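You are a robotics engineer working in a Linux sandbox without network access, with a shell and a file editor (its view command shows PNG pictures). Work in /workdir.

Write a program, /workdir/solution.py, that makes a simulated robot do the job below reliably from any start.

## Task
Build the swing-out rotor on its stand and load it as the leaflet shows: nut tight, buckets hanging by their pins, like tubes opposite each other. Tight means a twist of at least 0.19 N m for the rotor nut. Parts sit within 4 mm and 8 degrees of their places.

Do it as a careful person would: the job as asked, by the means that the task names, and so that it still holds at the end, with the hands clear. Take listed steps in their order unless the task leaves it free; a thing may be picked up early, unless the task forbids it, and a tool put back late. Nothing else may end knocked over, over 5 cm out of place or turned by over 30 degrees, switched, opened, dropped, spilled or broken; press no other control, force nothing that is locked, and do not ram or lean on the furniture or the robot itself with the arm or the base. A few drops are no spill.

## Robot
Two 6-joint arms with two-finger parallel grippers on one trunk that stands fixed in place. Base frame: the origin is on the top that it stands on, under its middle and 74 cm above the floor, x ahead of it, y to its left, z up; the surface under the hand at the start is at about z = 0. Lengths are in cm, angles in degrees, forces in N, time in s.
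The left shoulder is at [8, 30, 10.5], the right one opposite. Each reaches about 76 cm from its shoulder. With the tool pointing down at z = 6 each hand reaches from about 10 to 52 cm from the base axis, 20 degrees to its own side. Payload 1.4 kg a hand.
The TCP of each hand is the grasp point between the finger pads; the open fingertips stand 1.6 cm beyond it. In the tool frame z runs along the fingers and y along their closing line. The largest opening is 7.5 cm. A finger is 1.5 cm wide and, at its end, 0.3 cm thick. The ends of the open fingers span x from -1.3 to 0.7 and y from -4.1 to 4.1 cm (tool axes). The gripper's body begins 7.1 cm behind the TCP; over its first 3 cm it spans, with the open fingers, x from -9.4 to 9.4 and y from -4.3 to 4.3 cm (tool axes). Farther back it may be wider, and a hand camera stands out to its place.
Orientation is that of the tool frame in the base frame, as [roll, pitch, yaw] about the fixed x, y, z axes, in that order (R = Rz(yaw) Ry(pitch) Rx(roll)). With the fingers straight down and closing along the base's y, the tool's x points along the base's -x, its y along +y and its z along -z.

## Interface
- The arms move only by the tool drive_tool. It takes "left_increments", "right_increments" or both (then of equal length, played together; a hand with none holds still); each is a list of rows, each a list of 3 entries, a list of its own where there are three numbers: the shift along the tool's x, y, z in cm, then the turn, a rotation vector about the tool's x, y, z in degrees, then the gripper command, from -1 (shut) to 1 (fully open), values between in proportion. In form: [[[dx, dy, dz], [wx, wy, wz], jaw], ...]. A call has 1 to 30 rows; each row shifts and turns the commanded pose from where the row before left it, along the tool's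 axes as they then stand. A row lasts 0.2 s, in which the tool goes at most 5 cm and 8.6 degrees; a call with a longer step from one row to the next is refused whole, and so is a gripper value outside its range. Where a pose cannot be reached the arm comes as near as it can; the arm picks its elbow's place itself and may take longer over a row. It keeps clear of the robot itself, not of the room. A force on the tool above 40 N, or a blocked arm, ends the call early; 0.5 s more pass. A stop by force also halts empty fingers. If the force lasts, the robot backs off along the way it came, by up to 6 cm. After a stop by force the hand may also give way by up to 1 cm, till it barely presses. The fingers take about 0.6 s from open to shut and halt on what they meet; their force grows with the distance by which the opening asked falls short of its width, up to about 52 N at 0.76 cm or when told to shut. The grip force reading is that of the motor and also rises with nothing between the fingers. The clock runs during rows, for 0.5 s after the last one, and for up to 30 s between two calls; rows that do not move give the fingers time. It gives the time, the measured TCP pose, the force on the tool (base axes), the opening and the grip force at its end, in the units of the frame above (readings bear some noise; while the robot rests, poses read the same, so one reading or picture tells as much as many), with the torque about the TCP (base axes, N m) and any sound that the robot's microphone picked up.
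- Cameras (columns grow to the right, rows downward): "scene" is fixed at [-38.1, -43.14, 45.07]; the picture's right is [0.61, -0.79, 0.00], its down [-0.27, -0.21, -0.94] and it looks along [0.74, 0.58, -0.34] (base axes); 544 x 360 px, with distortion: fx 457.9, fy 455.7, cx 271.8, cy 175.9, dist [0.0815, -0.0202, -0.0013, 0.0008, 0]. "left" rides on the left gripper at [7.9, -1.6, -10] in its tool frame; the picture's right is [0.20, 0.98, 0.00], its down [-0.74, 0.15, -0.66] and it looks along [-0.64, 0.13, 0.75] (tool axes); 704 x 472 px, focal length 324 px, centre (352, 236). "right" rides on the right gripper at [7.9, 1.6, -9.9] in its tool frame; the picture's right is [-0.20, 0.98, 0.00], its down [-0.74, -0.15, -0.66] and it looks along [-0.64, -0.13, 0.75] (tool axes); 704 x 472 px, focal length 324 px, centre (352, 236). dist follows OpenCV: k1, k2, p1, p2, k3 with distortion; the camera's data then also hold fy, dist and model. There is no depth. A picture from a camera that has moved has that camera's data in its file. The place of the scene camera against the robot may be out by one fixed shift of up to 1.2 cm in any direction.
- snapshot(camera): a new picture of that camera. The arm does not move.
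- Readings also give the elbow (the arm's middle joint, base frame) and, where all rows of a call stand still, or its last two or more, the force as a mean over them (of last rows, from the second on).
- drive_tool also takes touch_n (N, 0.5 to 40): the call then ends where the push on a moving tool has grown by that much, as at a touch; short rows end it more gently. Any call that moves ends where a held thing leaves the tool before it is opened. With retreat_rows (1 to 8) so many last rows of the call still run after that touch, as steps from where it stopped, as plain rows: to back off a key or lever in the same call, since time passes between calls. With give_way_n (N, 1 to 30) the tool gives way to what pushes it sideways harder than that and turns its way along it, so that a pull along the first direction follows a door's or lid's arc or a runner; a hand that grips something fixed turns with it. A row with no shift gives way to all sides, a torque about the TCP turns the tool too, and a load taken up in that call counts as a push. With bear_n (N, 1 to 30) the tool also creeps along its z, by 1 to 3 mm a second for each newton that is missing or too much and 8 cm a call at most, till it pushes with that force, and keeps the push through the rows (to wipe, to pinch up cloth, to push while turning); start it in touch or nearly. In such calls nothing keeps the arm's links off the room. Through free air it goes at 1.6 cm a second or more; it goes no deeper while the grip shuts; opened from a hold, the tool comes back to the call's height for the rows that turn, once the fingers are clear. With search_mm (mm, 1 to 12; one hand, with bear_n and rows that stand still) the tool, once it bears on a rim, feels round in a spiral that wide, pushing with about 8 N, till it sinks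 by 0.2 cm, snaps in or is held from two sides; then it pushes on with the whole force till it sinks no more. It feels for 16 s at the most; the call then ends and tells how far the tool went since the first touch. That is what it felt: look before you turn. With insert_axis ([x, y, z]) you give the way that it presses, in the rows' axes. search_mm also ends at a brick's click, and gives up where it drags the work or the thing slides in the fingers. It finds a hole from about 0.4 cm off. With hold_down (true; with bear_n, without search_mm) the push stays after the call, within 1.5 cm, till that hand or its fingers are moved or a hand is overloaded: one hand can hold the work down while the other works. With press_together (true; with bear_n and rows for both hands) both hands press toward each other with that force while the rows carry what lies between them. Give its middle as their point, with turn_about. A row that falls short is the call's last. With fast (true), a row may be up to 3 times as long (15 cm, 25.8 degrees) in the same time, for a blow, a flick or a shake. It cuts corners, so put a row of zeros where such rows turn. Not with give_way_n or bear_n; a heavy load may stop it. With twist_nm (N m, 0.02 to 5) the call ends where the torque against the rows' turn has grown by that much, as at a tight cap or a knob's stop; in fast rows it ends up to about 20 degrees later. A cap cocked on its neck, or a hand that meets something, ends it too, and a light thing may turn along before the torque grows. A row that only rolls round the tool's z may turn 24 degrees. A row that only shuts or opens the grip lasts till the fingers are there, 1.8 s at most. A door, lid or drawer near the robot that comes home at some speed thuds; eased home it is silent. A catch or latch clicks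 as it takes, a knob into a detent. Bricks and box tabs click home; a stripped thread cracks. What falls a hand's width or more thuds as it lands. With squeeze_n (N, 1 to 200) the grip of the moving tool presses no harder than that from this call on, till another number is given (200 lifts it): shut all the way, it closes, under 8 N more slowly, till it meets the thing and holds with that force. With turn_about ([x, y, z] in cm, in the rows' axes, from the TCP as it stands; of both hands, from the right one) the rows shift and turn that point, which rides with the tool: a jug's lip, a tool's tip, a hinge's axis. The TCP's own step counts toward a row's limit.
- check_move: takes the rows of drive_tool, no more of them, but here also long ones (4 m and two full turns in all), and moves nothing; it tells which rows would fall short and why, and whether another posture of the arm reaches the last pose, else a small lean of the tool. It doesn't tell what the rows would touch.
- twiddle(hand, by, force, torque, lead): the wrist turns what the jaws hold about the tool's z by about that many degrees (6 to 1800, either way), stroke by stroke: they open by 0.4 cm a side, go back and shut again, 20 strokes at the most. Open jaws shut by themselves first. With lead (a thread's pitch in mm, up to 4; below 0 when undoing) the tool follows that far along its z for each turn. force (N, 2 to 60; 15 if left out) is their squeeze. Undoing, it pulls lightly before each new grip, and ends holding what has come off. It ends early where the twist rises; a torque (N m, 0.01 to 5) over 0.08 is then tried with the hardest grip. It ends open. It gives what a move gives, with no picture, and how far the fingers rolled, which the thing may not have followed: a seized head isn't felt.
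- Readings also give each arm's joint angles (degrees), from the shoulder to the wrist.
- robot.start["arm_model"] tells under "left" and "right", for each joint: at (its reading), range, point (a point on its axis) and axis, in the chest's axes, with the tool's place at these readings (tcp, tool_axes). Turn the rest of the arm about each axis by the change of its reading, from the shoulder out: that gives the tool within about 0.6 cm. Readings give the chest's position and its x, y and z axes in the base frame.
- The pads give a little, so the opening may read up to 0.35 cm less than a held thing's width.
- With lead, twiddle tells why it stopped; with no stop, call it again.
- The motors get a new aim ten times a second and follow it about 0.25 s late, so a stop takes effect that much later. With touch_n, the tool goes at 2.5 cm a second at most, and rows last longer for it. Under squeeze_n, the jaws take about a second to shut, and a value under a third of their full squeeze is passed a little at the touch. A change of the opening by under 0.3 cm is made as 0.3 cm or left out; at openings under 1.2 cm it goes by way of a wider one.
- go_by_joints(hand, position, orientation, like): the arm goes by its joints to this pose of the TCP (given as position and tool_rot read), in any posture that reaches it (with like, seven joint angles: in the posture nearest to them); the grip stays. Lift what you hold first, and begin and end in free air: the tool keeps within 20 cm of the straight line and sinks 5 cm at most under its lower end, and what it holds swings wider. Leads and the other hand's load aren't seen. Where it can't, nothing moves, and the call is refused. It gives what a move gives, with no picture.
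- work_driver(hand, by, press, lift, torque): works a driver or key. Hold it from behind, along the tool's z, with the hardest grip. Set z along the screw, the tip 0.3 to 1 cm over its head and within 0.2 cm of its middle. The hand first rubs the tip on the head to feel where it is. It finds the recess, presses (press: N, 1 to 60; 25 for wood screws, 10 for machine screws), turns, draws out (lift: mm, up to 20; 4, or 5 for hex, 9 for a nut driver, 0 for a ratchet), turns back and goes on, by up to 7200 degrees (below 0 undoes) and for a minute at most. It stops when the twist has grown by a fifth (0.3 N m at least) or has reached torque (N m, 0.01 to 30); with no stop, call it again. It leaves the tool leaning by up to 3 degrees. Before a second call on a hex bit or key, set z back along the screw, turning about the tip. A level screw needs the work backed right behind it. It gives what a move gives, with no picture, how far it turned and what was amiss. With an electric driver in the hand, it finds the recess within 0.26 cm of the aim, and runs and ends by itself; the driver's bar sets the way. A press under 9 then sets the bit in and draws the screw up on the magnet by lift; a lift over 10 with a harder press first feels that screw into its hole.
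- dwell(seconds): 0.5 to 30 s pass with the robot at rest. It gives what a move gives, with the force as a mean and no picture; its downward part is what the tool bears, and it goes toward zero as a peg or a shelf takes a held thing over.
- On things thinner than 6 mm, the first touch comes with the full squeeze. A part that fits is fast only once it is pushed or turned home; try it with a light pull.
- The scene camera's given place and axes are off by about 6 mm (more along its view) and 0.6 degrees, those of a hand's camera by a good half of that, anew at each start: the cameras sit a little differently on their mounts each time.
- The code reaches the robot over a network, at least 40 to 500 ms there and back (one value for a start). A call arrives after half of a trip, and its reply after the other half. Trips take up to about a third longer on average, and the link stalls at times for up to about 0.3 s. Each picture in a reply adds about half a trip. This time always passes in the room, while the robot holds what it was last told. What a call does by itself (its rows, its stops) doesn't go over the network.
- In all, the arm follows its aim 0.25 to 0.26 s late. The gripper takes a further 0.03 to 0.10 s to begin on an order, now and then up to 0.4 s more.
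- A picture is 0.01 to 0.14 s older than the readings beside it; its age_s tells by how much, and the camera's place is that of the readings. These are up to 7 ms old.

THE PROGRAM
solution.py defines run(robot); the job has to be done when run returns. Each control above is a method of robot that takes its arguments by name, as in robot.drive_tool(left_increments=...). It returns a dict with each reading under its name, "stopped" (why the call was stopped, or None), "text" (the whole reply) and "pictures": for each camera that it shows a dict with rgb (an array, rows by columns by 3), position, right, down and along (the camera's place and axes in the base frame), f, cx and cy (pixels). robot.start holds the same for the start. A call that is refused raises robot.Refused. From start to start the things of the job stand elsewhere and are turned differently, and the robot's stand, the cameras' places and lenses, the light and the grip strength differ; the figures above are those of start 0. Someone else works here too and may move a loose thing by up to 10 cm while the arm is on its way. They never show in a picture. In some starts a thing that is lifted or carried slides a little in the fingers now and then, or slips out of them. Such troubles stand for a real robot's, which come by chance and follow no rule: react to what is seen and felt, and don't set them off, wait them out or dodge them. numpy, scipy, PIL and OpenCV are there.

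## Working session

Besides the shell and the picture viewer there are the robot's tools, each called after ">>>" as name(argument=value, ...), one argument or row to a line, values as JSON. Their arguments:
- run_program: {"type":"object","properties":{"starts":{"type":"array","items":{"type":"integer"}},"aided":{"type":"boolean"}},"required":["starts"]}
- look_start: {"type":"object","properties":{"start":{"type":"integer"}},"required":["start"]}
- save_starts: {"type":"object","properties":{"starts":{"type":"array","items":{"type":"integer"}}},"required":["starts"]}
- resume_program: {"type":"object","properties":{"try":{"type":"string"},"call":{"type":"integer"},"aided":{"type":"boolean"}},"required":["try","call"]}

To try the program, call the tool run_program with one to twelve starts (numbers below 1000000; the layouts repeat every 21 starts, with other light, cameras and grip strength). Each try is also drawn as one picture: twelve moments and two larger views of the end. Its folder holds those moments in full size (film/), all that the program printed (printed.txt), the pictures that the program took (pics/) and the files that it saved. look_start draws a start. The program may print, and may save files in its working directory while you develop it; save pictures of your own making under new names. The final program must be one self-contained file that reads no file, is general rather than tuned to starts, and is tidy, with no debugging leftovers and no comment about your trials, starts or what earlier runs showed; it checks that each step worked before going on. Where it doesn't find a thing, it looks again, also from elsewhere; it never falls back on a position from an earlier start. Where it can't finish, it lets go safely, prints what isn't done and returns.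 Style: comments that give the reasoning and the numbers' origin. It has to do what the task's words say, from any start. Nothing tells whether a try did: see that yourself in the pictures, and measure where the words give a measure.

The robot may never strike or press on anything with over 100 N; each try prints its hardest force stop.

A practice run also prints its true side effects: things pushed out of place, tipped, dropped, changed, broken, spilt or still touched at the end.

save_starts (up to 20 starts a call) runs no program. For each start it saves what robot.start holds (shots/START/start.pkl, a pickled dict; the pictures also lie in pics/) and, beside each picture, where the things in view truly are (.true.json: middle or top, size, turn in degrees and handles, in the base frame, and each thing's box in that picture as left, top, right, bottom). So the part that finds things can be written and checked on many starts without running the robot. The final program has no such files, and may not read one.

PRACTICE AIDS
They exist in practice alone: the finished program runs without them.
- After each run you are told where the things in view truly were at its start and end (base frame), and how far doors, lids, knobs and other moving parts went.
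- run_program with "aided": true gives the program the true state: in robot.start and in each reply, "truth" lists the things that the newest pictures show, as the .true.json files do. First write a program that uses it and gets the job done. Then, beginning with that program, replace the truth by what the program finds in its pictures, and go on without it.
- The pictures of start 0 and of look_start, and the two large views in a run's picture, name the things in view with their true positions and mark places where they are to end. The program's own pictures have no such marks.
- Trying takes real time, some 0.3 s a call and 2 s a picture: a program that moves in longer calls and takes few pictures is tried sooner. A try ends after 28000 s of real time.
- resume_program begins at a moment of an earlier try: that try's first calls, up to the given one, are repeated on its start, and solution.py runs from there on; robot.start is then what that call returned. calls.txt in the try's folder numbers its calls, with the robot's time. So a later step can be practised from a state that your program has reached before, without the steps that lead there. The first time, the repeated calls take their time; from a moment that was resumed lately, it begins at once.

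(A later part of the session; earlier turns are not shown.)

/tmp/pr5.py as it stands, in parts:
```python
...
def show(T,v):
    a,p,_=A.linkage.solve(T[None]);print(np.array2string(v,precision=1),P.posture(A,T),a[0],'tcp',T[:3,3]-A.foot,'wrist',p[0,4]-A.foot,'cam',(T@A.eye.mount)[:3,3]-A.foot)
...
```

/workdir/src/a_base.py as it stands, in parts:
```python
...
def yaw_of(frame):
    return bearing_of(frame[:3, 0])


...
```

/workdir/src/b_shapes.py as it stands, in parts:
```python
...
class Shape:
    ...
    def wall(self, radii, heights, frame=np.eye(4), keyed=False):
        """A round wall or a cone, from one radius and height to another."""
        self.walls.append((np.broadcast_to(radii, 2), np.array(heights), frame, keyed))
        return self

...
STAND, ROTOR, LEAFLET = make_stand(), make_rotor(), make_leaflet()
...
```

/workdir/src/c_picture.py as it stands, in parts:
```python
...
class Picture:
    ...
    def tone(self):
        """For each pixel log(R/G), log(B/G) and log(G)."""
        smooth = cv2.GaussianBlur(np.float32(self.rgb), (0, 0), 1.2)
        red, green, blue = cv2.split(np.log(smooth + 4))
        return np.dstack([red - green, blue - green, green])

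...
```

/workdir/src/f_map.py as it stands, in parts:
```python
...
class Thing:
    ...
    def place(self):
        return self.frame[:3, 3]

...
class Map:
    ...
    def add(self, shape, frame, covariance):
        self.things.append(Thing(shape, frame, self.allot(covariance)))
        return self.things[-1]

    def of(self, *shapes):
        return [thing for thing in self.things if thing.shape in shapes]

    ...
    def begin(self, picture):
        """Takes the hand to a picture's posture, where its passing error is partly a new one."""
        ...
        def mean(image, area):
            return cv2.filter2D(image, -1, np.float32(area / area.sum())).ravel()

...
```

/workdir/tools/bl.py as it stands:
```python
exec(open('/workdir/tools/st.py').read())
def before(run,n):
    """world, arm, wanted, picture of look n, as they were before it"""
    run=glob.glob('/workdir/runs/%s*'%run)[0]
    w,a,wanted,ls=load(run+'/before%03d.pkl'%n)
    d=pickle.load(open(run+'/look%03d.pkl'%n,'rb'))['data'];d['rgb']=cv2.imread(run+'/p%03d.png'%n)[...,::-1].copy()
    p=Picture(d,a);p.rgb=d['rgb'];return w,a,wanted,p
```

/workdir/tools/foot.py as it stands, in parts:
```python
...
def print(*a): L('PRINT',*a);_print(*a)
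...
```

>>> run_program(
  starts=[214,216,217,218,219,220],
)

```text
start 214: the program ran to its end; ended at 2338 s after 1078 calls; force stops 0; side effects: none; picture: runs/044_start214/film.png
truly, at the start (base frame, cm): rotor stand middle [33.0, 8.2, 6.3], turned -2.0 degrees; collar middle [51.0, -27.4, 0.6], turned -93.0 degrees; rotor middle [22.0, 31.2, 1.3], turned 162.0 degrees; thick washer middle [20.2, -4.8, 0.4], turned -47.0 degrees; swing bucket middle [25.1, 45.9, 4.0], turned 155.0 degrees; tube sleeve middle [23.9, -11.9, 4.3], turned -96.0 degrees; yellow tube middle [45.4, -4.9, 6.6], turned -84.0 degrees; swing bucket middle [37.1, 49.8, 4.0], turned -57.0 degrees; tube sleeve middle [21.4, -24.6, 4.3], turned -102.0 degrees; red tube middle [46.8, -18.1, 6.6], turned -84.0 degrees; swing bucket middle [54.6, 36.4, 4.0], turned 44.0 degrees; tube sleeve middle [28.1, -5.7, 4.3], turned -168.0 degrees; yellow tube middle [45.9, -9.3, 6.6], turned -84.0 degrees; swing bucket middle [41.6, 31.7, 4.0], turned 136.0 degrees; tube sleeve middle [34.5, -32.6, 4.3], turned -121.0 degrees; red tube middle [46.3, -13.7, 6.6], turned -84.0 degrees
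truly, at the end (base frame, cm): rotor stand middle [33.0, 8.3, 6.3], turned -3.0 degrees; rotor middle [33.0, 8.3, 9.1], turned 86.0 degrees; thick washer middle [33.0, 8.3, 10.8], turned -5.0 degrees; swing bucket middle [39.4, 7.9, 6.7], turned 175.0 degrees; tube sleeve middle [32.5, 1.9, 7.8], turned -75.0 degrees; yellow tube middle [39.3, 8.0, 10.1], turned -64.0 degrees; swing bucket middle [33.5, 14.6, 6.7], turned -94.0 degrees; tube sleeve middle [33.4, 14.6, 7.8], turned -34.0 degrees; red tube middle [33.3, 14.6, 10.1], turned -39.0 degrees; swing bucket middle [26.6, 8.8, 6.7], turned -4.0 degrees; tube sleeve middle [39.4, 7.9, 7.8], turned -147.0 degrees; yellow tube middle [26.6, 8.8, 10.1], turned -54.0 degrees; swing bucket middle [32.5, 1.9, 6.7], turned 86.0 degrees; tube sleeve middle [26.6, 8.8, 7.8], turned -50.0 degrees; red tube middle [32.5, 1.9, 10.1], turned -104.0 degrees; rotor nut middle [33.0, 8.3, 12.1], turned 157.0 degrees
the washer has slipped out of the fingers
the bucket has slipped out of the fingers
the bucket has slipped out of the fingers
the sleeve has slipped out of the fingers
The rotor is built and loaded.

start 216: the program ran to its end; ended at 2561 s after 1079 calls; force stops 0; side effects: none; picture: runs/044_start216/film.png
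truly, at the start (base frame, cm): rotor stand middle [33.0, 17.5, 6.3], turned 26.0 degrees; collar middle [18.4, 24.1, 0.6], turned 73.0 degrees; rotor middle [25.8, 40.8, 1.3], turned -84.0 degrees; thick washer middle [45.4, 13.6, 0.4], turned -8.0 degrees; swing bucket middle [20.6, 55.3, 4.0], turned -115.0 degrees; tube sleeve middle [57.0, -13.8, 4.3], turned 169.0 degrees; yellow tube middle [37.6, -4.8, 6.6], turned -69.0 degrees; swing bucket middle [32.2, 57.2, 4.0], turned 52.0 degrees; tube sleeve middle [29.9, -24.0, 4.3], turned 17.0 degrees; red tube middle [42.4, -17.1, 6.6], turned -69.0 degrees; swing bucket middle [51.9, 49.0, 4.0], turned 19.0 degrees; tube sleeve middle [8.4, 11.2, 4.3], turned 24.0 degrees; yellow tube middle [39.2, -8.9, 6.6], turned -69.0 degrees; swing bucket middle [44.2, 34.8, 4.0], turned 80.0 degrees; tube sleeve middle [16.9, 2.0, 4.3], turned -16.0 degrees; red tube middle [40.8, -13.0, 6.6], turned -69.0 degrees
truly, at the end (base frame, cm): rotor stand middle [35.0, 9.8, 6.3], turned 25.0 degrees; rotor middle [35.0, 9.9, 9.1], turned -154.0 degrees; thick washer middle [35.1, 9.8, 10.8], turned 40.0 degrees; swing bucket middle [37.9, 4.1, 6.7], turned 116.0 degrees; tube sleeve middle [32.4, 15.6, 7.8], turned -142.0 degrees; yellow tube middle [37.9, 4.3, 10.1], turned -63.0 degrees; swing bucket middle [40.8, 12.7, 6.7], turned 25.0 degrees; tube sleeve middle [40.7, 12.7, 7.8], turned -11.0 degrees; red tube middle [29.4, 7.0, 10.1], turned -33.0 degrees; swing bucket middle [32.3, 15.6, 6.7], turned 116.0 degrees; tube sleeve middle [29.4, 7.0, 7.8], turned 68.0 degrees; yellow tube middle [32.3, 15.7, 10.1], turned -48.0 degrees; swing bucket middle [29.4, 7.0, 6.7], turned 26.0 degrees; tube sleeve middle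 [37.9, 4.2, 7.8], turned 19.0 degrees; red tube middle [40.7, 12.7, 10.1], turned -15.0 degrees; rotor nut middle [35.0, 9.8, 12.1], turned 94.0 degrees
the bucket has slipped out of the fingers
the bucket has slipped out of the fingers
the sleeve has slipped out of the fingers
the sleeve has slipped out of the fingers
the sleeve has slipped out of the fingers
The rotor is built and loaded.

start 217: the program ran to its end; ended at 2297 s after 1063 calls; force stops 0; side effects: none; picture: runs/044_start217/film.png
truly, at the start (base frame, cm): rotor stand middle [33.2, 14.5, 6.3], turned 75.0 degrees; collar middle [22.4, -2.9, 0.6], turned -87.0 degrees; rotor middle [26.9, 33.6, 1.3], turned -103.0 degrees; thick washer middle [24.3, -21.2, 0.4], turned -160.0 degrees; swing bucket middle [26.9, 47.8, 4.0], turned 127.0 degrees; tube sleeve middle [29.4, 2.8, 4.3], turned -85.0 degrees; yellow tube middle [40.4, -6.8, 6.6], turned -99.0 degrees; swing bucket middle [35.9, 54.5, 4.0], turned -42.0 degrees; tube sleeve middle [9.5, -8.9, 4.3], turned 8.0 degrees; red tube middle [38.3, -19.8, 6.6], turned -99.0 degrees; swing bucket middle [45.5, 39.8, 4.0], turned -114.0 degrees; tube sleeve middle [16.6, 7.0, 4.3], turned -50.0 degrees; yellow tube middle [39.7, -11.2, 6.6], turned -99.0 degrees; swing bucket middle [40.9, 27.5, 4.0], turned -10.0 degrees; tube sleeve middle [30.8, -4.3, 4.3], turned 141.0 degrees; red tube middle [39.0, -15.5, 6.6], turned -99.0 degrees
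truly, at the end (base frame, cm): rotor stand middle [33.2, 14.6, 6.3], turned 75.0 degrees; rotor middle [33.2, 14.6, 9.1], turned -105.0 degrees; thick washer middle [33.2, 14.5, 10.8], turned -113.0 degrees; swing bucket middle [39.4, 13.0, 6.7], turned -15.0 degrees; tube sleeve middle [31.5, 8.4, 7.8], turned -41.0 degrees; yellow tube middle [39.4, 13.1, 10.1], turned -60.0 degrees; swing bucket middle [34.9, 20.8, 6.7], turned -105.0 degrees; tube sleeve middle [34.9, 20.8, 7.8], turned 81.0 degrees; red tube middle [35.0, 20.8, 10.1], turned -69.0 degrees; swing bucket middle [27.0, 16.3, 6.7], turned 165.0 degrees; tube sleeve middle [39.4, 13.1, 7.8], turned -13.0 degrees; yellow tube middle [26.9, 16.4, 10.1], turned -73.0 degrees; swing bucket middle [31.5, 8.4, 6.7], turned -104.0 degrees; tube sleeve middle [26.9, 16.4, 7.8], turned -22.0 degrees; red tube middle [31.5, 8.4, 10.1], turned -107.0 degrees; rotor nut middle [33.2, 14.6, 12.1], turned 103.0 degrees
the rotor is not seen in the hand
the washer has slipped out of the fingers
the nut has moved away
the nut has moved away
the nut has moved away
the nut has moved away
the bucket has slipped out of the fingers
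the bucket has slipped out of the fingers
the sleeve has slipped out of the fingers
the arm does not get down to the sleeve
the sleeve has slipped out of the fingers
a yellow tube does not look right
The rotor is built and loaded.

start 218: the program ran to its end; ended at 2069 s after 1045 calls; force stops 0; side effects: none; picture: runs/044_start218/film.png
truly, at the start (base frame, cm): rotor stand middle [39.4, 22.1, 6.3], turned -140.0 degrees; collar middle [22.1, 15.6, 0.6], turned 163.0 degrees; rotor middle [46.8, 39.1, 1.3], turned -145.0 degrees; thick washer middle [42.2, -17.7, 0.4], turned -105.0 degrees; swing bucket middle [40.2, 62.9, 4.0], turned 57.0 degrees; tube sleeve middle [36.5, 5.9, 4.3], turned 54.0 degrees; yellow tube middle [32.2, -1.1, 6.6], turned -131.0 degrees; tube sleeve middle [8.1, -8.5, 4.3], turned -101.0 degrees; red tube middle [23.7, -11.1, 6.6], turned -131.0 degrees; swing bucket middle [70.6, 30.2, 4.0], turned 143.0 degrees; tube sleeve middle [16.7, -1.4, 4.3], turned 23.0 degrees; yellow tube middle [29.4, -4.4, 6.6], turned -131.0 degrees; swing bucket middle [59.5, 21.8, 4.0], turned -64.0 degrees; red tube middle [26.5, -7.7, 6.6], turned -131.0 degrees; rotor nut middle [1.0, 10.3, 0.9], turned 167.0 degrees; tube holder middle [28.0, -6.1, 3.5], turned -131.0 degrees
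truly, at the end (base frame, cm): rotor stand middle [39.4, 22.1, 6.3], turned -140.0 degrees; rotor middle [39.5, 22.1, 9.1], turned -140.0 degrees; thick washer middle [39.5, 22.2, 10.8], turned -2.0 degrees; swing bucket middle [43.7, 17.3, 6.7], turned -50.0 degrees; tube sleeve middle [35.4, 27.1, 7.8], turned 100.0 degrees; yellow tube middle [43.8, 17.3, 10.1], turned -46.0 degrees; swing bucket middle [34.6, 18.0, 6.7], turned -140.0 degrees; tube sleeve middle [34.7, 18.0, 7.8], turned -34.0 degrees; red tube middle [34.7, 18.0, 10.1], turned -90.0 degrees; swing bucket middle [35.4, 27.1, 6.7], turned 129.0 degrees; tube sleeve middle [44.4, 26.3, 7.8], turned 89.0 degrees; yellow tube middle [35.3, 27.1, 10.1], turned -81.0 degrees; swing bucket middle [44.4, 26.2, 6.7], turned 40.0 degrees; tube sleeve middle [43.7, 17.3, 7.8], turned -44.0 degrees; red tube middle [44.3, 26.3, 10.1], turned -95.0 degrees; rotor nut middle [39.4, 22.1, 12.1], turned 169.0 degrees
the washer has slipped out of the fingers
the arm does not get down to the nut
the left arm fell short
the left arm fell short
the bucket has slipped out of the fingers
the bucket has slipped out of the fingers
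the sleeve has slipped out of the fingers
the sleeve has slipped out of the fingers
The rotor is built and loaded.

start 219: the program ran to its end; ended at 2499 s after 1140 calls; force stops 0; side effects: none; picture: runs/044_start219/film.png
truly, at the start (base frame, cm): rotor stand middle [39.9, 17.5, 6.3], turned -77.0 degrees; collar middle [22.6, 19.7, 0.6], turned 104.0 degrees; rotor middle [30.5, 35.0, 1.3], turned -90.0 degrees; thick washer middle [29.3, 5.5, 0.4], turned -5.0 degrees; tube sleeve middle [10.4, 2.3, 4.3], turned 121.0 degrees; yellow tube middle [39.3, 4.0, 6.6], turned -96.0 degrees; swing bucket middle [25.2, 53.6, 4.0], turned -63.0 degrees; red tube middle [37.9, -9.1, 6.6], turned -96.0 degrees; swing bucket middle [46.6, 43.1, 4.0], turned -81.0 degrees; tube sleeve middle [14.0, 12.6, 4.3], turned 169.0 degrees; yellow tube middle [38.8, -0.3, 6.6], turned -96.0 degrees; swing bucket middle [44.8, 31.3, 4.0], turned 2.0 degrees; tube sleeve middle [40.5, -20.3, 4.3], turned 80.0 degrees; red tube middle [38.4, -4.7, 6.6], turned -96.0 degrees; rotor nut middle [24.7, -10.6, 0.9], turned -55.0 degrees; leaflet middle [63.6, 13.4, 13.3], turned -93.0 degrees
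truly, at the end (base frame, cm): rotor stand middle [39.9, 17.6, 6.3], turned -77.0 degrees; rotor middle [39.9, 17.6, 9.1], turned -78.0 degrees; thick washer middle [39.9, 17.6, 10.8], turned 28.0 degrees; swing bucket middle [46.2, 18.8, 6.7], turned 12.0 degrees; tube sleeve middle [46.2, 18.8, 7.8], turned -180.0 degrees; yellow tube middle [39.3, 4.0, 6.6], turned -96.0 degrees; swing bucket middle [41.2, 11.3, 6.7], turned -79.0 degrees; tube sleeve middle [41.2, 11.3, 7.8], turned -160.0 degrees; swing bucket middle [38.7, 23.9, 6.7], turned -79.0 degrees; tube sleeve middle [47.3, 21.4, 1.7], turned -129.0 degrees; swing bucket middle [33.6, 16.4, 6.7], turned 11.0 degrees; tube sleeve middle [38.7, 23.9, 7.8], turned 179.0 degrees; rotor nut middle [39.9, 17.6, 12.1], turned -37.0 degrees
the washer has slipped out of the fingers
the bucket has slipped out of the fingers
the bucket has slipped out of the fingers
the sleeve has slipped out of the fingers
the sleeve has slipped out of the fingers
the sleeve is not where it was
the sleeve is not where it was
no sleeve can be found
no sleeve can be found
no sleeve can be found
no sleeve can be found
no sleeve can be found
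no sleeve can be found
no sleeve can be found
no sleeve can be found
no sleeve can be found
no sleeve can be found
no sleeve can be found
no sleeve can be found
no sleeve can be found
no sleeve can be found
no sleeve can be found
Given up: too much has gone wrong. Not done: 1 x sleeve, 2 x red tube, 2 x yellow tube.

start 220: the program ran to its end; ended at 2221 s after 1103 calls; force stops 0; side effects: none; picture: runs/044_start220/film.png
truly, at the start (base frame, cm): rotor stand middle [30.1, 2.3, 6.3], turned -35.0 degrees; collar middle [31.2, -21.5, 0.6], turned -89.0 degrees; rotor middle [29.4, 24.1, 1.3], turned 25.0 degrees; thick washer middle [17.0, -1.7, 0.4], turned 128.0 degrees; swing bucket middle [15.4, 45.0, 4.0], turned 152.0 degrees; tube sleeve middle [17.7, -30.4, 4.3], turned 36.0 degrees; yellow tube middle [49.5, -11.8, 6.6], turned -106.0 degrees; swing bucket middle [42.5, 44.8, 4.0], turned 100.0 degrees; tube sleeve middle [37.9, -11.0, 4.3], turned 137.0 degrees; red tube middle [45.8, -24.5, 6.6], turned -106.0 degrees; swing bucket middle [51.6, 32.3, 4.0], turned 46.0 degrees; tube sleeve middle [25.3, -35.5, 4.3], turned -177.0 degrees; yellow tube middle [48.3, -16.0, 6.6], turned -106.0 degrees; swing bucket middle [44.0, 15.8, 4.0], turned -6.0 degrees; tube sleeve middle [55.4, -37.4, 4.3], turned 142.0 degrees; red tube middle [47.1, -20.2, 6.6], turned -106.0 degrees
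truly, at the end (base frame, cm): rotor stand middle [30.1, 2.3, 6.3], turned -35.0 degrees; rotor middle [30.1, 2.3, 9.1], turned -38.0 degrees; thick washer middle [30.1, 2.3, 10.8], turned 157.0 degrees; swing bucket middle [35.1, -1.8, 6.7], turned 142.0 degrees; tube sleeve middle [26.1, -2.8, 7.8], turned 126.0 degrees; yellow tube middle [35.2, -1.9, 10.1], turned -82.0 degrees; swing bucket middle [26.2, -2.8, 6.7], turned 52.0 degrees; tube sleeve middle [35.2, -1.8, 7.8], turned 141.0 degrees; red tube middle [34.2, 7.2, 10.1], turned -72.0 degrees; swing bucket middle [25.2, 6.3, 6.7], turned -38.0 degrees; tube sleeve middle [34.2, 7.2, 7.8], turned -100.0 degrees; yellow tube middle [25.2, 6.3, 10.1], turned -60.0 degrees; swing bucket middle [34.2, 7.3, 6.7], turned 52.0 degrees; tube sleeve middle [25.2, 6.3, 7.8], turned 166.0 degrees; red tube middle [26.1, -2.9, 10.1], turned -102.0 degrees; rotor nut middle [30.1, 2.3, 12.1], turned 101.0 degrees
the rotor is not where it was
the rotor is not where it was
the left arm was stopped: the held thing left the tool
the left arm was stopped: out of reach
the sleeve has slipped out of the fingers
the sleeve does not go into its place
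the sleeve does not go into its place
the sleeve is not where it was
The rotor is built and loaded.
```

```bash
cd /workdir; for r in 214 216 217 218 219 220; do echo $r $(grep -B1 "search (stand)" runs/044_start$r/dev.txt | grep -c "look#"); done; f(){ grep -v "arrive\|state saved\|search (" runs/044_start$1/dev.txt | grep -B$3 -A$4 -m${5:-1} "PRINT $2" | cut -c1-170; echo ....; }; f 217 "the rotor is not seen" 9 5; f 217 "the nut has moved" 7 0 2; f 217 "a yellow tube" 4 1
```

```text
214 0
216 0
217 0
218 0
219 0
220 0
 120    look#46 l TT rot q0.60 s0.74 x0 | sta q0.89 s0.17 x4
 120   sight ->  rel [0.13 0.07 5.02] tilt 0.1 twist 0.3 F [2.7, -0.7, -2.0] 2.6s
 122    look#47 l FT rot q0.41 s0.74 x1 | sta q0.89 s0.18 x2
 123    look#48 l TT rot q0.53 s0.74 x0 | sta q0.86 s0.18 x1
 123   sight ->  rel [0.05 0.07 2.63] tilt 0.1 twist 0.1 F [2.5, -1.2, -0.8] 2.4s
 125    look#49 l FT rot q0.43 s0.74 x0 | sta q0.82 s0.18 x1
 126    look#50 l FT rot q0.48 s0.74 x0 | sta q0.83 s0.18 x1
 126   sight L seat(stand [33.8 14.3  7.8]) !! the rotor is not seen in the hand
 126  insert L seat(stand [33.8 14.3  7.8]) !! the rotor is not seen in the hand
 126  PRINT the rotor is not seen in the hand
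 128  recover ->  
 130     look#51 l FT rot q0.40 s0.73 x0 | sta q0.94 s0.16 x1
 131     look#52 l TT rot q0.51 s0.74 x0 | sta q0.93 s0.16 x1
 131    sight ->  rel [-0.11  0.    6.37] tilt 0.4 twist -0.1 F [-2.4, 1.6, -4.0] 2.4s
 131   bring -> seat(stand [33.8 14.3  7.8]) posture [-30.  32.  17.  16.   7.] 2.4s
....
 208   inspect washer[33.7 14.2 10.7] 2 -> ((),()) 
 208  check washer[33.7 14.2 10.7] ->  
 208  plan nut[ 18.5 -15.6  -0. ] seat(stand [33.8 14.2 12.1]) -> (5.50,L,(0,4),seat(stand [33.8 14.2 12.1])) 
 210   look#77 l T nut q0.94 s1.00 x2
 212   look#78 l T nut q0.97 s1.00 x9
 216   look#79 l F nut q0.87 s1.00 x15 -nut[ 18.5 -15.6  -0. ]
 216  pick L nut[ 18.5 -15.6  -0. ] (0,4) !! the nut has moved away
 216  PRINT the nut has moved away
--
 220  plan nut[ 18.5 -15.6  -0. ] seat(stand [33.8 14.2 12.1]) -> (5.58,L,(3,4),seat(stand [33.8 14.2 12.1])) 
 222   look#81 l T nut q0.96 s1.00 x4
 224   look#82 l T nut q0.95 s1.00 x8
 228   look#83 l T nut q0.90 s1.00 x44 | *nut q0.95 s1.00 x2
 231   look#84 l T nut q0.94 s1.00 x20 | *nut q0.95 s1.00 x0
 234   look#85 l F nut q0.93 s1.00 x3 -nut[ 18.6 -15.3   0.1]
 234  pick L nut[ 18.6 -15.3   0.1] (3,4) !! the nut has moved away
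 234  PRINT the nut has moved away
....
1043  let_go L seat(sleeve [27.6 15.9  4.2]) ->  
1045    look#283 l TTTTTT?T??TTTTTT? sle q0.89 s0.48 x6
1047    look#284 l T?TTTT?TF?TTTTT?? *was q0.91 s0.40 x13
1047   inspect stand[33.9 14.2  0.1] 2 .. -> (..,..)  2.2s
1047   PRINT a yellow tube does not look right
1047  review ->   2.2s
....
```

```bash
cd /workdir && python3 tools/show.py 044_start217 49 79 85 284 -s 1 -w 2; cat src/c_picture.py | sed -n 60,304p
```

```text
    def shelve(self):
        """Frees the 25 MB that were worked out from the pixels, until they are needed again."""
        self.colours.clear()
        for name in ("image", "slope", "tone"):
            vars(self).pop(name, None)

    def project(self, points, camera=None):
        camera = self.camera if camera is None else camera
        local = (points - camera[:3, 3]) @ camera[:3, :3]
        return local[..., :2] / np.maximum(local[..., 2:], 0.05) * self.focal + self.centre

    def mask_hand(self):
        """Marks the pixels that the hand itself covers."""
        mask = np.zeros(self.size[::-1], np.uint8)
        solids = [s for solid in FINGER_SOLIDS for s in on_fingers(solid, self.gap)]
        for solid in [*solids, list(itertools.product((-9, 0.3), (-4.4, 4.4), (-7.2, -10.5)))]:
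            pixels = np.clip(self.project(np.array(solid), self.eye.mount), -4000, 4000)
            cv2.fillConvexPoly(mask, cv2.convexHull(pixels.round().astype(np.int32)), 1)
        self.mask = cv2.dilate(mask, np.ones((9, 9), np.uint8))
        self.mask[:3] = self.mask[-3:] = self.mask[:, :3] = self.mask[:, -3:] = 1

    def shows(self, pixels):
        return pick_pixels(self.mask, pixels, cv2.INTER_NEAREST, beyond=1) == 0

    def greenest(self):
        """The tint of the greener of the bright pixels: the table's, if it is in view."""
        tones = self.some_tones[self.mask[::6, ::6] == 0]
        tones = tones[tones[:, 2] > np.percentile(tones[:, 2], 90) - 0.45]
        green = tones[:, 0] + tones[:, 1]
        return np.median(tones[green <= np.percentile(green, 15) + 0.04, :2], 0)

    def expose(self):
        """A camera's colour cast stays, while its exposure changes from picture to picture."""
        tones = self.some_tones[self.mask[::6, ::6] == 0]
        table = norm(tones[:, :2] - self.eye.table_tint) < 0.025
        lights = tones[:, 2]
        light = np.median(lights[table]) if table.mean() > 0.03 else np.percentile(lights, 70)
        self.table_tone = np.r_[self.eye.table_tint, light]

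    def colour(self, shape):
        """From 0 to 1, how much each pixel has the shape's colour; NaN where the hand is."""
        if shape not in self.colours:
            low, high = np.array(shape.colour, np.float32).T
            tone = self.tone - self.table_tone.astype(np.float32)
            within = np.minimum(tone - low, high - tone) / np.float32([0.02, 0.02, 0.1])
            within = np.minimum(np.minimum(within[..., 0], within[..., 1]), within[..., 2])
            self.colours[shape] = np.where(self.mask, np.nan, np.clip(within + 0.5, 0, 1))
        return self.colours[shape]

    def share_of(self, shape, frames, probes):
        """For each pose: the share of these points that has the shape's colour, if half show."""
        values = pick_pixels(self.colour(shape), self.project(carry(frames, probes)),
                             cv2.INTER_NEAREST, beyond=math.nan)
        shown = np.isfinite(values).sum(-1)
        return np.where(shown > 0.45 * len(probes), np.nansum(values, -1) / (shown + 1e-9), np.nan)

    def colour_match(self, shape, frames):
        """For each pose: how much more of its colour is inside the outline than around it."""
        return (self.share_of(shape, frames, shape.inside)
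                - self.share_of(shape, frames, shape.outside))

    def outline(self, shape, frame, others=(), keyed=True):
        """The edge samples in view, some 3 pixels apart, and how many an unhidden part has."""
        eye = self.camera[:3, 3]
        own_eye = carry(inv(frame), eye)
        stride = 3 * norm(own_eye - shape.landmark) / self.focal / shape.spacing
        edges = shape.edges(own_eye)
        edges = edges[np.unique(np.arange(0, len(edges), max(stride, 1)).astype(int))]
        edges = edges[~shape.hides(edges[:, :3], own_eye, -0.025) & (edges[:, 6] <= keyed)]
        points = carry(frame, edges[:, :3])
        seen = self.shows(self.project(points))
        for other, other_frame in others:
            back = inv(other_frame)
            seen[seen] = ~other.hides(carry(back, points[seen]), carry(back, eye), 0.06)
        return edges[seen], len(edges)

    def sides(self, shape, edges, frame, pixels):
        """For each edge sample, whether the part shows this far along and against its normal."""
        eye = carry(inv(frame), self.camera[:3, 3])
        way = edges[:, :3] - eye
        aside = pixels * norm(way)[:, None] / self.focal * unit(np.cross(way, edges[:, 3:6]))
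        return shape.hides(eye + 3 * np.r_[way + aside, way - aside], eye, 0).reshape(2, -1).T

    def linearise(self, edges, frame, pivot):
        """Pixels and normals of edge samples, and how a step of the part moves them across."""
        points = carry(frame, edges[:, :3])
        pixels = self.project(points)
        along = unit(self.project(points + 0.01 * edges[:, 3:6] @ frame[:3, :3].T) - pixels)
        normals = along[:, ::-1] * (-1, 1)
        depth = np.maximum((points - self.camera[:3, 3]) @ self.camera[:3, 2], 1)
        push = np.c_[self.focal * normals, -(normals * (pixels - self.centre)).sum(1)]
        push = push @ self.camera[:3, :3].T / depth[:, None]
        return pixels, normals, np.c_[push, np.radians(np.cross(points - pivot, push))]

    def find_edges(self, pixels, normals, reach):
        """Offset along the normal and strength of the edge that best matches each sample."""
        offsets = np.arange(-reach - 1, reach + 1.01, 0.5)
        line = pixels[:, None] + offsets[:, None] * normals[:, None]
        aside = 1.2 * normals[:, None, ::-1] * (-1, 1)
        profile = pick_pixels(self.image, np.array([line - aside, line, line + aside]),
                              cv2.INTER_CUBIC).mean(0)
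        slope = np.sqrt(((profile[:, 2:] - profile[:, :-2]) ** 2).mean(2))
        before, here, after, offsets = slope[:, :-2], slope[:, 1:-1], slope[:, 2:], offsets[2:-2]
        here_is_peak = (here >= before) & (here > after) & (here > self.grain)
        merit = here_is_peak * np.sqrt(here) * np.exp(-0.5 * (offsets / (0.6 * reach)) ** 2)
        exact = offsets + 0.25 * (before - after) / np.minimum(before - 2 * here + after, -1e-6)
        best = np.arange(len(pixels)), merit.argmax(1)
        return exact[best] * here_is_peak[best], here[best] * here_is_peak[best]

    def best_shift(self, pixels, normals, reach):
        """The shift in the picture that lays the samples on the most edges."""
        steps = np.arange(-reach, reach + 1, 2.0)
        shifts = np.stack(np.meshgrid(steps, steps), -1).reshape(-1, 2)
        few = slice(None, None, len(pixels) // 150 + 1)
        slopes = pick_pixels(self.slope, pixels[few] + shifts[:, None])
        across = abs((slopes * normals[few]).sum(-1))
        lengthwise = abs((slopes * normals[few, ::-1] * (-1, 1)).sum(-1))
        merit = np.clip(across - lengthwise, 0, 3 * self.grain).mean(1)
        return shifts[(merit * np.exp(-0.15 * (norm(shifts) / reach) ** 2)).argmax()]

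    def outlines(self, parts, motion, rough):
        """The edge samples of several parts that are moved as one, where they are before it.

        Also tells their sides(), and the share of all samples that is in view.
        """
        found, shown, whole = [], 0, 0
        for shape, frame, others, keyed in parts:
            others = [(other, motion @ other_frame) for other, other_frame in others]
            edges, count = self.outline(shape, motion @ frame, others, keyed)
            shown += len(edges)
            whole += count * (0.65 if shape in TUBES else 1)  # a tube is mostly seen in a hole
            close, sides = (self.sides(shape, edges, motion @ frame, each) for each in (0.25, 2.5))
            edges = np.c_[carry(frame, edges[:, :3]), edges[:, 3:6] @ frame[:3, :3].T, sides]
            # Inner edges are faint and would catch on the outline: those that run close beside it
            # always, and the others while the pose is rough.
            outer = ~close.all(1)
            few = rough and outer.sum() > len(outer) / 4 and shape not in (ROTOR, *TUBES)
            found.append(edges[outer if few else outer | sides.all(1)])
        edges = np.vstack(found)
        return edges, edges[:, 6:], shown / max(whole, 1)

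    def colour_across(self, shape, pixels, normals, sides):
        """How much of the shape's colour lies on its own sides of these edge samples (0 to 1).

        Also tells how well the colour keeps to those sides (-1 to 1).
        """
        beside = pixels[:, None] + np.c_[[2.5, -2.5]] * normals[:, None]
        tint = pick_pixels(self.colour(shape), beside, cv2.INTER_NEAREST, beyond=math.nan)
        tint = np.nan_to_num(tint, nan=0.5)
        return (np.average(tint, weights=sides + 1e-9),
                (((tint - 0.5) * (2 * sides - 1)).sum(1) * sides.any(1)).mean())

    def fit(self, parts, pivot, spread, start=None):
        """Fits parts to the edges as one body, from a pose whose error has this covariance.

        Each part is given as shape, pose, what may hide it, and whether its turn is known. The
        result's step about the pivot leads to the fitted pose; info and pull are the normal
        equations of the picture alone. None means that too little is in view.
        """
        prior = inv(spread + 1e-6 * np.eye(6))
        step = np.zeros(6) if start is None else start
        for stage, reach in enumerate((0, 6, 4, 3, 2, 2)):
            motion = nudged(np.eye(4), step, pivot)
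            if stage in (0, 1, 3):
                edges, sides, share = self.outlines(parts, motion, stage < 3)
                if len(edges) < 16:
                    return None
            pixels, normals, moves = self.linearise(edges, motion, pivot + step[:3])
            if reach:
                offsets, strength = self.find_edges(pixels, normals, reach)
            else:
                doubt = math.sqrt(np.percentile(((moves @ spread) * moves).sum(1), 90))
                if doubt < 1.5:
                    continue
                far = min(3 * doubt // 2 * 2, 50 if start is None else 10)
                offsets = normals @ self.best_shift(pixels, normals, far)
                strength = np.full(len(edges), 0.3 * self.grain)
            offsets = offsets + moves @ step
            centre = start if start is not None and stage < 2 else np.zeros(6)
            for _ in range(4):  # reweighted least squares, so that stray edges lose their say
                miss = offsets - moves @ step
                weight = np.minimum(strength / (4 * self.grain), 1) / PIXEL_NOISE ** 2
                weight = weight / (1 + (miss / (0.25 * reach)) ** 2) if reach else weight
                info, pull = (moves.T * weight) @ moves, (moves.T * weight) @ offsets
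                step = np.linalg.solve(info + prior, pull + prior @ centre)
        matched = (strength > 0) & (abs(offsets - moves @ step) < 0.8)
        # Outlines count most, inner edges less, and those of a clear wall least.
        quality = np.average(matched, weights=np.interp(sides.sum(1), (0, 1, 2), (0.5, 2, 1)))
        # Like edges lie side by side on these parts; strength and colour tell the right ones.
        merit = 0.3 * quality + 0.7 * np.mean(matched * np.minimum(strength / (5 * self.grain), 1))
        tint, contrast = 1.0, 0.0
        if len(parts) == 1 and parts[0][0] in PARTS:
            tint, contrast = self.colour_across(parts[0][0], pixels, normals, sides)
        surprise = step @ prior @ step
        return Fit(step, info, pull, quality, share, len(edges), surprise, tint,
                   merit + 0.35 * contrast - surprise / 200)

    def find_turn(self, shape, frame, others):
        """The turn at which the pins or the square shaft match; None where it is not clear."""
        turns = np.arange(0, shape.period, 2.5)
        merits = np.zeros(len(turns))
        # In pixels, the 0.8 mm by which a pin's tip may be off between two of these turns.
        blur = max(0.9, 0.08 * self.focal / norm(carry(frame, shape.landmark) - self.camera[:3, 3]))
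        for k, turn in enumerate(turns):
            turned = frame @ upright((0, 0, 0), turn)
            edges = self.outline(shape, turned, others)[0]
            edges = edges[edges[:, 6] > 0]
            if len(edges):
                pixels, normals, _ = self.linearise(edges, turned, EZ)
                offsets, strength = self.find_edges(pixels, normals, round(2 * blur))
                merits[k] = np.sum(np.minimum(strength / (3 * self.grain), 1)
                                   * np.exp(-(offsets / blur) ** 2) - 0.25)
        best = merits.argmax()
        rival = merits[abs(wrap(turns - turns[best], shape.period)) > 14].max()
        return turns[best] if merits[best] > max(3, 1.4 * rival + 1) else None


class Eye:
    """A hand camera's place on its gripper, which the open fingers' outline tells."""

    # The mounts are off by some 3 mm and 0.3 degrees.
    SPREAD = np.diag([0.35, 0.35, 0.35, 0.35, 0.35, 0.35]) ** 2

    def __init__(self, data, tool):
        self.given_mount = self.mount = inv(tool) @ camera_pose(data)
        self.info, self.pull = inv(self.SPREAD), np.zeros(6)
        self.table_tint = None

    def calibrate(self, picture):
        picture.camera = self.given_mount
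        shift = lever(-self.given_mount[:3, 3])
        doubt = shift @ self.SPREAD @ shift.T
        fit = picture.fit([(FINGERS, np.eye(4), (), True)], np.zeros(3), doubt)
        if fit and fit.quality > 0.5:
            self.info += shift.T @ fit.info @ shift
            self.pull += shift.T @ fit.pull
            step = shift @ np.linalg.solve(self.info, self.pull)
            self.mount = inv(nudged(np.eye(4), step, np.zeros(3))) @ self.given_mount


# The part of the table where the job's things may stand, in steps of 0.5 cm.
TABLE_X, TABLE_Y = np.arange(-12, 85, 0.5), np.arange(-58, 80, 0.5)
TABLE_GRID = np.stack(np.meshgrid(TABLE_X, TABLE_Y, [0.0], indexing="ij"), -1).reshape(-1, 3)
```

View /workdir/pics/show.png

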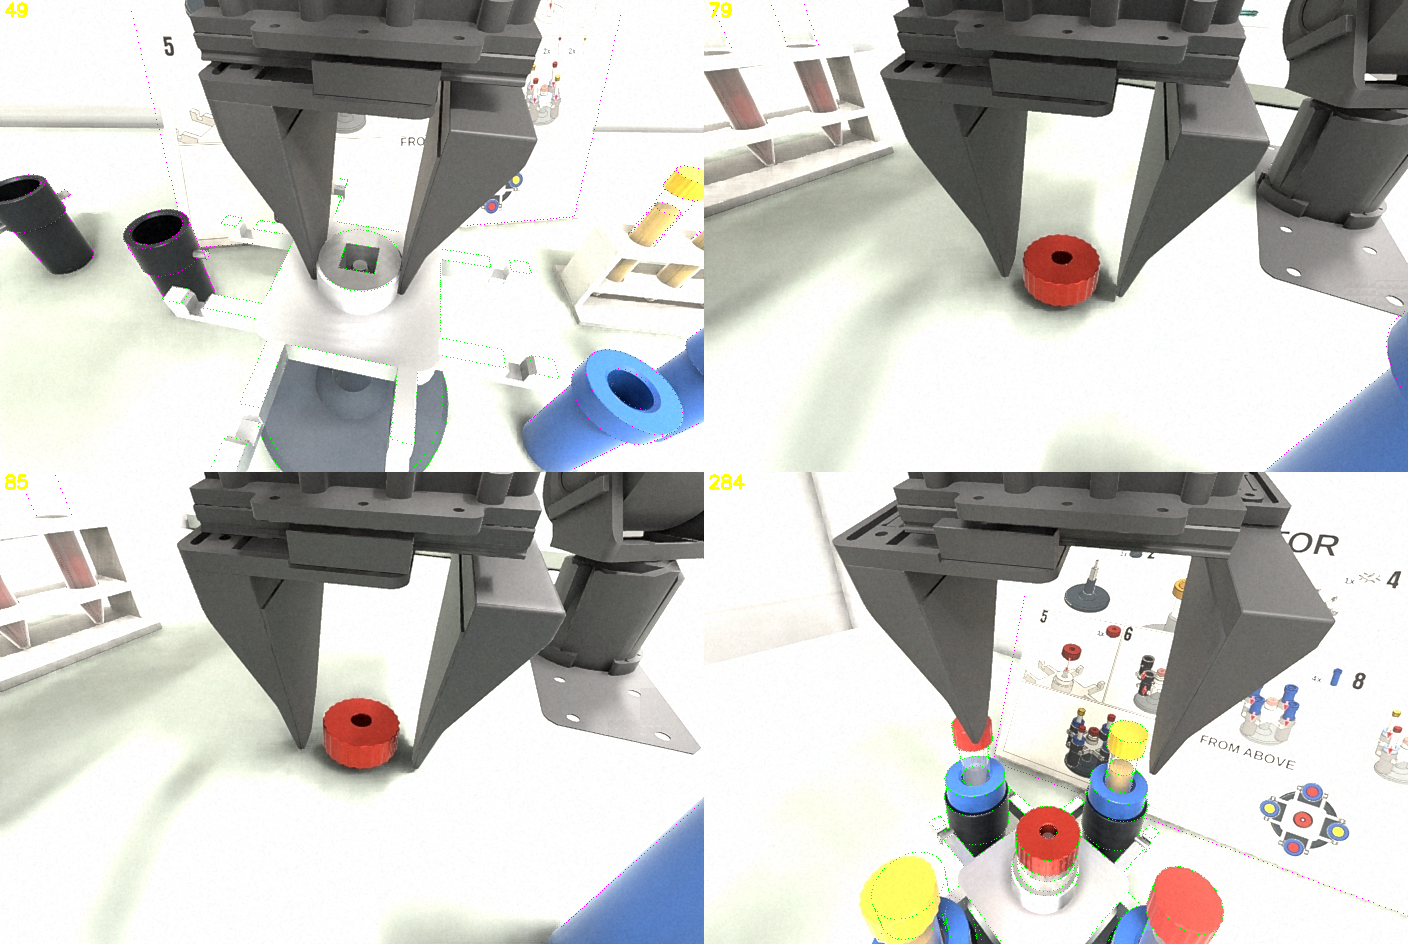

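```bash
cd /workdir && sed -n 1,59p src/c_picture.py; grep -n "Shape(" src/b_shapes.py | cut -c1-170; grep -n "^TABLE\b\|^TABLE =" -A2 src/*.py; cat > /tmp/t3.py <<'X'
import glob,cv2,numpy as np
seen=set();out=[]
for r in sorted(glob.glob('/workdir/runs/*_start*'))+sorted(glob.glob('/workdir/shots/*')):
    s=r.split('start')[-1].split('/')[-1]
    for cam in('left','right'):
        fs=sorted(glob.glob(r+'/pics/*_%s.png'%cam))
        if (s,cam) in seen or not fs: continue
        seen.add((s,cam));ims=[cv2.imread(f) for f in fs[::max(len(fs)//4,1)]]
        out.append((round(float(np.mean([(im.min(2)>246).mean() for im in ims])),2),int(np.mean([np.percentile(im,70) for im in ims])),s,cam))
out.sort(reverse=True);print(len(out),out[:14]);print(sorted(out,key=lambda o:o[1])[:6])
X
python3 /tmp/t3.py
```

```text
# ---------------------------------------------------------------------------- pictures

PIXEL_NOISE = 0.4  # of one edge sample; generous, as neighbours err alike
Fit = collections.namedtuple("Fit", "step info pull quality share count surprise tint merit")


def camera_pose(data):
    axes = np.array([data["right"], data["down"], data["along"]]).T
    return pose(data["position"], Rotation.from_matrix(axes).as_matrix())


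def pick_pixels(image, pixels, interpolation=cv2.INTER_LINEAR, beyond=None):
    """The image's values at pixels of any array shape."""
    flat = np.clip(pixels, -9, 9000).astype(np.float32).reshape(-1, 2)
    grid = np.resize(flat, (len(flat) // 512 + 1, 512, 2))  # remap() takes no long rows
    border = cv2.BORDER_REPLICATE if beyond is None else cv2.BORDER_CONSTANT
    values = cv2.remap(image, grid, None, interpolation, None, border, beyond or 0)
    return values.reshape(-1, *image.shape[2:])[:len(flat)].reshape(pixels.shape[:-1]
                                                                    + image.shape[2:])


class Picture:
    """A hand camera's picture, with the means to measure parts in it."""

    def __init__(self, data, hand):
        self.hand, self.eye, self.gap = hand, hand.eye, hand.gap
        self.focal, self.centre = data["f"], np.array([data["cx"], data["cy"]]) - 0.5
        self.read = camera_pose(data) @ inv(self.eye.given_mount)
        self.camera = None  # its true pose, as the map has it
        self.rgb = np.asarray(data["rgb"], np.uint8)
        if np.any(data.get("dist", 0)):
            lens = np.array([[self.focal, 0, self.centre[0]], [0, self.focal, self.centre[1]], EZ])
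            self.rgb = cv2.undistort(self.rgb, lens, np.array(data["dist"], float))
        self.size = np.array(self.rgb.shape[1::-1])
        self.grain = max(1.5, 4 * float(np.median(norm(self.slope[::4, ::4]))))
        self.some_tones = self.tone[::6, ::6].copy()
        self.table_tone = None
        self.colours = {}
        self.mask = np.zeros(self.size[::-1], np.uint8)

    def image(self):
        """The root evens out the grain between dark and bright parts."""
        return cv2.GaussianBlur(np.sqrt(np.float32(self.rgb) * 255), (0, 0), 0.7)

    def slope(self):
        """For each pixel, the gradient of the channel that changes most."""
        smooth = cv2.GaussianBlur(self.image, (0, 0), 1.0)
        slopes = [cv2.Sobel(smooth, -1, k, 1 - k, scale=1 / 8) for k in (1, 0)]
        strongest = (slopes[0] ** 2 + slopes[1] ** 2).argmax(2)[..., None]
        return np.dstack([np.take_along_axis(each, strongest, 2) for each in slopes])

    def tone(self):
        """For each pixel log(R/G), log(B/G) and log(G)."""
        smooth = cv2.GaussianBlur(np.float32(self.rgb), (0, 0), 1.2)
        red, green, blue = cv2.split(np.log(smooth + 4))
        return np.dstack([red - green, blue - green, green])
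85:        fallen = self.fallen = Shape(self.name, 0, self.radius, self.height, colour or self.colour)
135:    stand = Shape("stand", 1, 6.2, STUD_TOP, ((-0.14, 0.05), (0.05, 0.24), (-1.6, -0.5)), 90)
151:    rotor = Shape("rotor", 1, 8.2, 2.6, (*PALE, (-0.55, 0.35)), 90, 0.13)
171:    bucket = Shape("bucket", 4, 2.0, 8.0, ((-0.3, 0.3), (-0.3, 0.35), (-9, -0.8)), 180)
182:    sleeve = Shape("sleeve", 4, 1.8, 8.6, ((-0.9, -0.18), (0.3, 0.9), (-2, 0.3)))
189:    tube = Shape(name, 2, 1.1, 11.9, cap).drum(1.08, 10.69, 11.9).wall((0.24, 0.745), (0, 1.6))
201:    leaflet = Shape("leaflet", 1, 23.0, 26.5, ((0.032, 0.13), (-0.06, 0.05), (-0.6, 0.7)), 360, 0.4)
216:COLLAR = Shape("collar", 1, 1.7, 1.2, (*YELLOW, (-1.5, 0.1))).drum(1.7, 0, 1.2).circle(1.12, 1.2)
218:WASHER = Shape("washer", 1, 1.5, 0.8, (*PALE, (-0.3, 0.9))).drum(1.5, 0, 0.8).circle(0.42, 0.8)
220:NUT = Shape("nut", 1, 1.6, 1.8, (*RED, (-2.4, -0.7))).drum(1.56, 0.6, 1.8).circle(0.39, 1.8)
227:TABLE = Shape("table", 1, 0.0, 0.0, ((-0.04, 0.022), (-0.045, 0.035), (-0.7, 0.5)))
228:RACK = Shape("rack", 1, 9.5, 7.0).box((-9, -3.1, 0), (9, 3.1, 7))
252:FINGERS = Shape("fingers", 1, 8.0, 0.0, period=360)
src/b_shapes.py:227:TABLE = Shape("table", 1, 0.0, 0.0, ((-0.04, 0.022), (-0.045, 0.035), (-0.7, 0.5)))
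src/b_shapes.py-228-RACK = Shape("rack", 1, 9.5, 7.0).box((-9, -3.1, 0), (9, 3.1, 7))
src/b_shapes.py-229-PARTS = (STAND, SLEEVE, BUCKET, ROTOR, *TUBES, NUT, COLLAR, WASHER)
144 [(0.49, 254, '217', 'left'), (0.08, 215, '115', 'left'), (0.02, 222, '17', 'right'), (0.01, 182, '80', 'left'), (0.0, 219, '13', 'left'), (0.0, 198, '220', 'right'), (0.0, 196, '201', 'right'), (0.0, 196, '108', 'right'), (0.0, 190, '91', 'left'), (0.0, 188, '91', 'right'), (0.0, 188, '108', 'left'), (0.0, 187, '92', 'right'), (0.0, 182, '9', 'right'), (0.0, 181, '217', 'right')]
[(0.0, 119, '213', 'right'), (0.0, 119, '116', 'left'), (0.0, 122, '7', 'left'), (0.0, 126, '15', 'left'), (0.0, 127, '211', 'right'), (0.0, 127, '207', 'left')]
```

```bash
cd /workdir && grep -n "YELLOW\b.*=\|RED\b.*=\|PALE.*=\|_TUBE =" src/b_shapes.py | cut -c1-200; cat tools/fullrep.py | head -30; cat > /tmp/t4.py <<'X'
exec(open('/workdir/tools/bl.py').read())
for n,px in ((79,(1060-704,283)),(85,(360,745-472)),(284,(905-704,890-472)),(284,(1185-704,905-472)),(284,(1128-704,740-472)),(284,(975-704,805-472))):
    w,a,wanted,p=before('044_start217',n);w.begin(p);x,y=703-px[0],471-px[1]
    print(n,p.grain,p.table_tone,p.rgb[y,x],p.tone[y,x]-p.table_tone, np.percentile(p.some_tones[...,2],90))
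print([ (t.shape.name,t.place.round(1),round(yaw_of(t.frame))) for t in w.of(LEAFLET)],w.wall[:2,3])
cv2.imwrite('/workdir/pics/show.png',cv2.resize(((w.table[::-1,::-1]+1)*127).astype(np.uint8),None,fx=2,fy=2))
X
python3 /tmp/t4.py; sed -n 2p runs/044_start217/dev.txt
```

```text
131:PALE = ((0.018, 0.09), (0.0, 0.09))  # bare metal is neutral, and the table a little green
213:YELLOW, RED = ((0.1, 0.45), (-1.6, -0.4)), ((0.55, 1.7), (-0.45, 0.15))
222:RED_TUBE = make_tube("red tube", 6.2, (*RED, (-1.8, -0.3)),
224:YELLOW_TUBE = make_tube("yellow tube", 9.2, (*YELLOW, (-0.7, 0.7)),
# open-loop replay of all looks of a run with the present code: fullrep.py [src=DIR] RUN...
import sys,os
os.environ['OMP_NUM_THREADS']=os.environ['OPENBLAS_NUM_THREADS']='1'
exec(open('/workdir/tools/bl.py').read())
cv2.setNumThreads(1)
A=sys.argv[1:];V='-v' in A
for a in A:
    if a.startswith('src='):
        for _f in sorted(glob.glob(a[4:]+'/[a-y]_*.py')): exec(compile(open(_f).read(),_f,'exec'))
    if a.startswith('x='): exec(open(a[2:]).read())
FITS=[];_try,_upd,_mea=Map.try_fit,Map.update,Map.measure;NOTES=[]
def tryf(self,*a): f=_try(self,*a);FITS.append([f,False]);return f
def upd(self,rows,info,pull):
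    for f in FITS: f[1]=f[1] or (f[0] is not None and f[0].info is info)
    _upd(self,rows,info,pull)
def mea(self,p,ts,*a):
    FITS.clear();r=_mea(self,p,ts,*a)
    if FITS and FITS[0][0] is not None: NOTES.append((ts,FITS[0][0],any(u for f,u in FITS[1:]),r))
    return r
Map.try_fit,Map.update,Map.measure=tryf,upd,mea
def replay(name):
    run=glob.glob('/workdir/runs/%s*'%name)[0];ns=sorted(int(f[-7:-4]) for f in glob.glob(run+'/look*.pkl'))
    W=None;S=collections.defaultdict(list);stand=[];offs=[];t0=time.process_time();unseen=0
    for n in ns:
        w,a,wanted,p=before(name,n)
        if W is not None:  # carry my estimates over into the recorded structure
            mine={t.slot.start:t for t in W.things};key=lambda x:x and x.slot.start
            keep=[i for h in w.hands for i in range(h.slot.start,h.slot.stop)];fresh=[]
            for h,H in zip(w.hands,W.hands): h.errors,h.anchor=H.errors,H.anchor
            for t in w.things:
79 2.4373793601989746 [-0.01 -0.04  4.64] [180  52  38] [ 1.13 -0.22 -0.55] 5.554743
85 1.94196617603302 [-0.01 -0.04  4.71] [178  47  34] [ 1.15 -0.19 -0.6 ] 5.554928
284 1.7498557567596436 [-0.01 -0.04  5.55] [255 254 100] [ 0.01 -0.87  0.  ] 5.555044
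284 1.7498557567596436 [-0.01 -0.04  5.55] [255 112  98] [ 0.81 -0.09 -0.8 ] 5.555044
284 1.7498557567596436 [-0.01 -0.04  5.55] [255 254 110] [ 0.01 -0.79  0.  ] 5.555044
284 1.7498557567596436 [-0.01 -0.04  5.55] [ 69 122 211] [-0.51  0.58 -0.7 ] 5.555044
[('leaflet', array([59.6, 10.1, -0.2]), -83)] [75.58 10.02]
  45  leaflet[59.6 10.1 -0.2]/9y-83 stand[33.8 14.2 -0. ]/8 sleeve[30.1  2.2  0. ]/10 bucket[41.6 27.4  0. ]/7 bucket[36.2 54.7  0. ]/7 bucket[27.1 47.8 -0. ]/7 sleeve[31.6 -4.9  0. ]/8 sleeve[17.1  6.4  0. ]/5 sleeve[10.  -9.8  0. ]/5 nut[ 18.5 -15.7  -0. ]/5 bucket[46.2 39.9 -0. ]/6 yellow tube[41.4 -7.4  0.7]/7 yellow tube[ 40.8 -11.8   0.7]/6 washer[ 25.2 -22.2   0. ]/4 collar[23.  -3.6 -0. ]/4 red tube[ 39.7 -20.5   0.6]/4 red tube[ 40.4 -16.2   0.6]/3 rack[ 40.6 -14.    0. ]/0 ['rotor']
```

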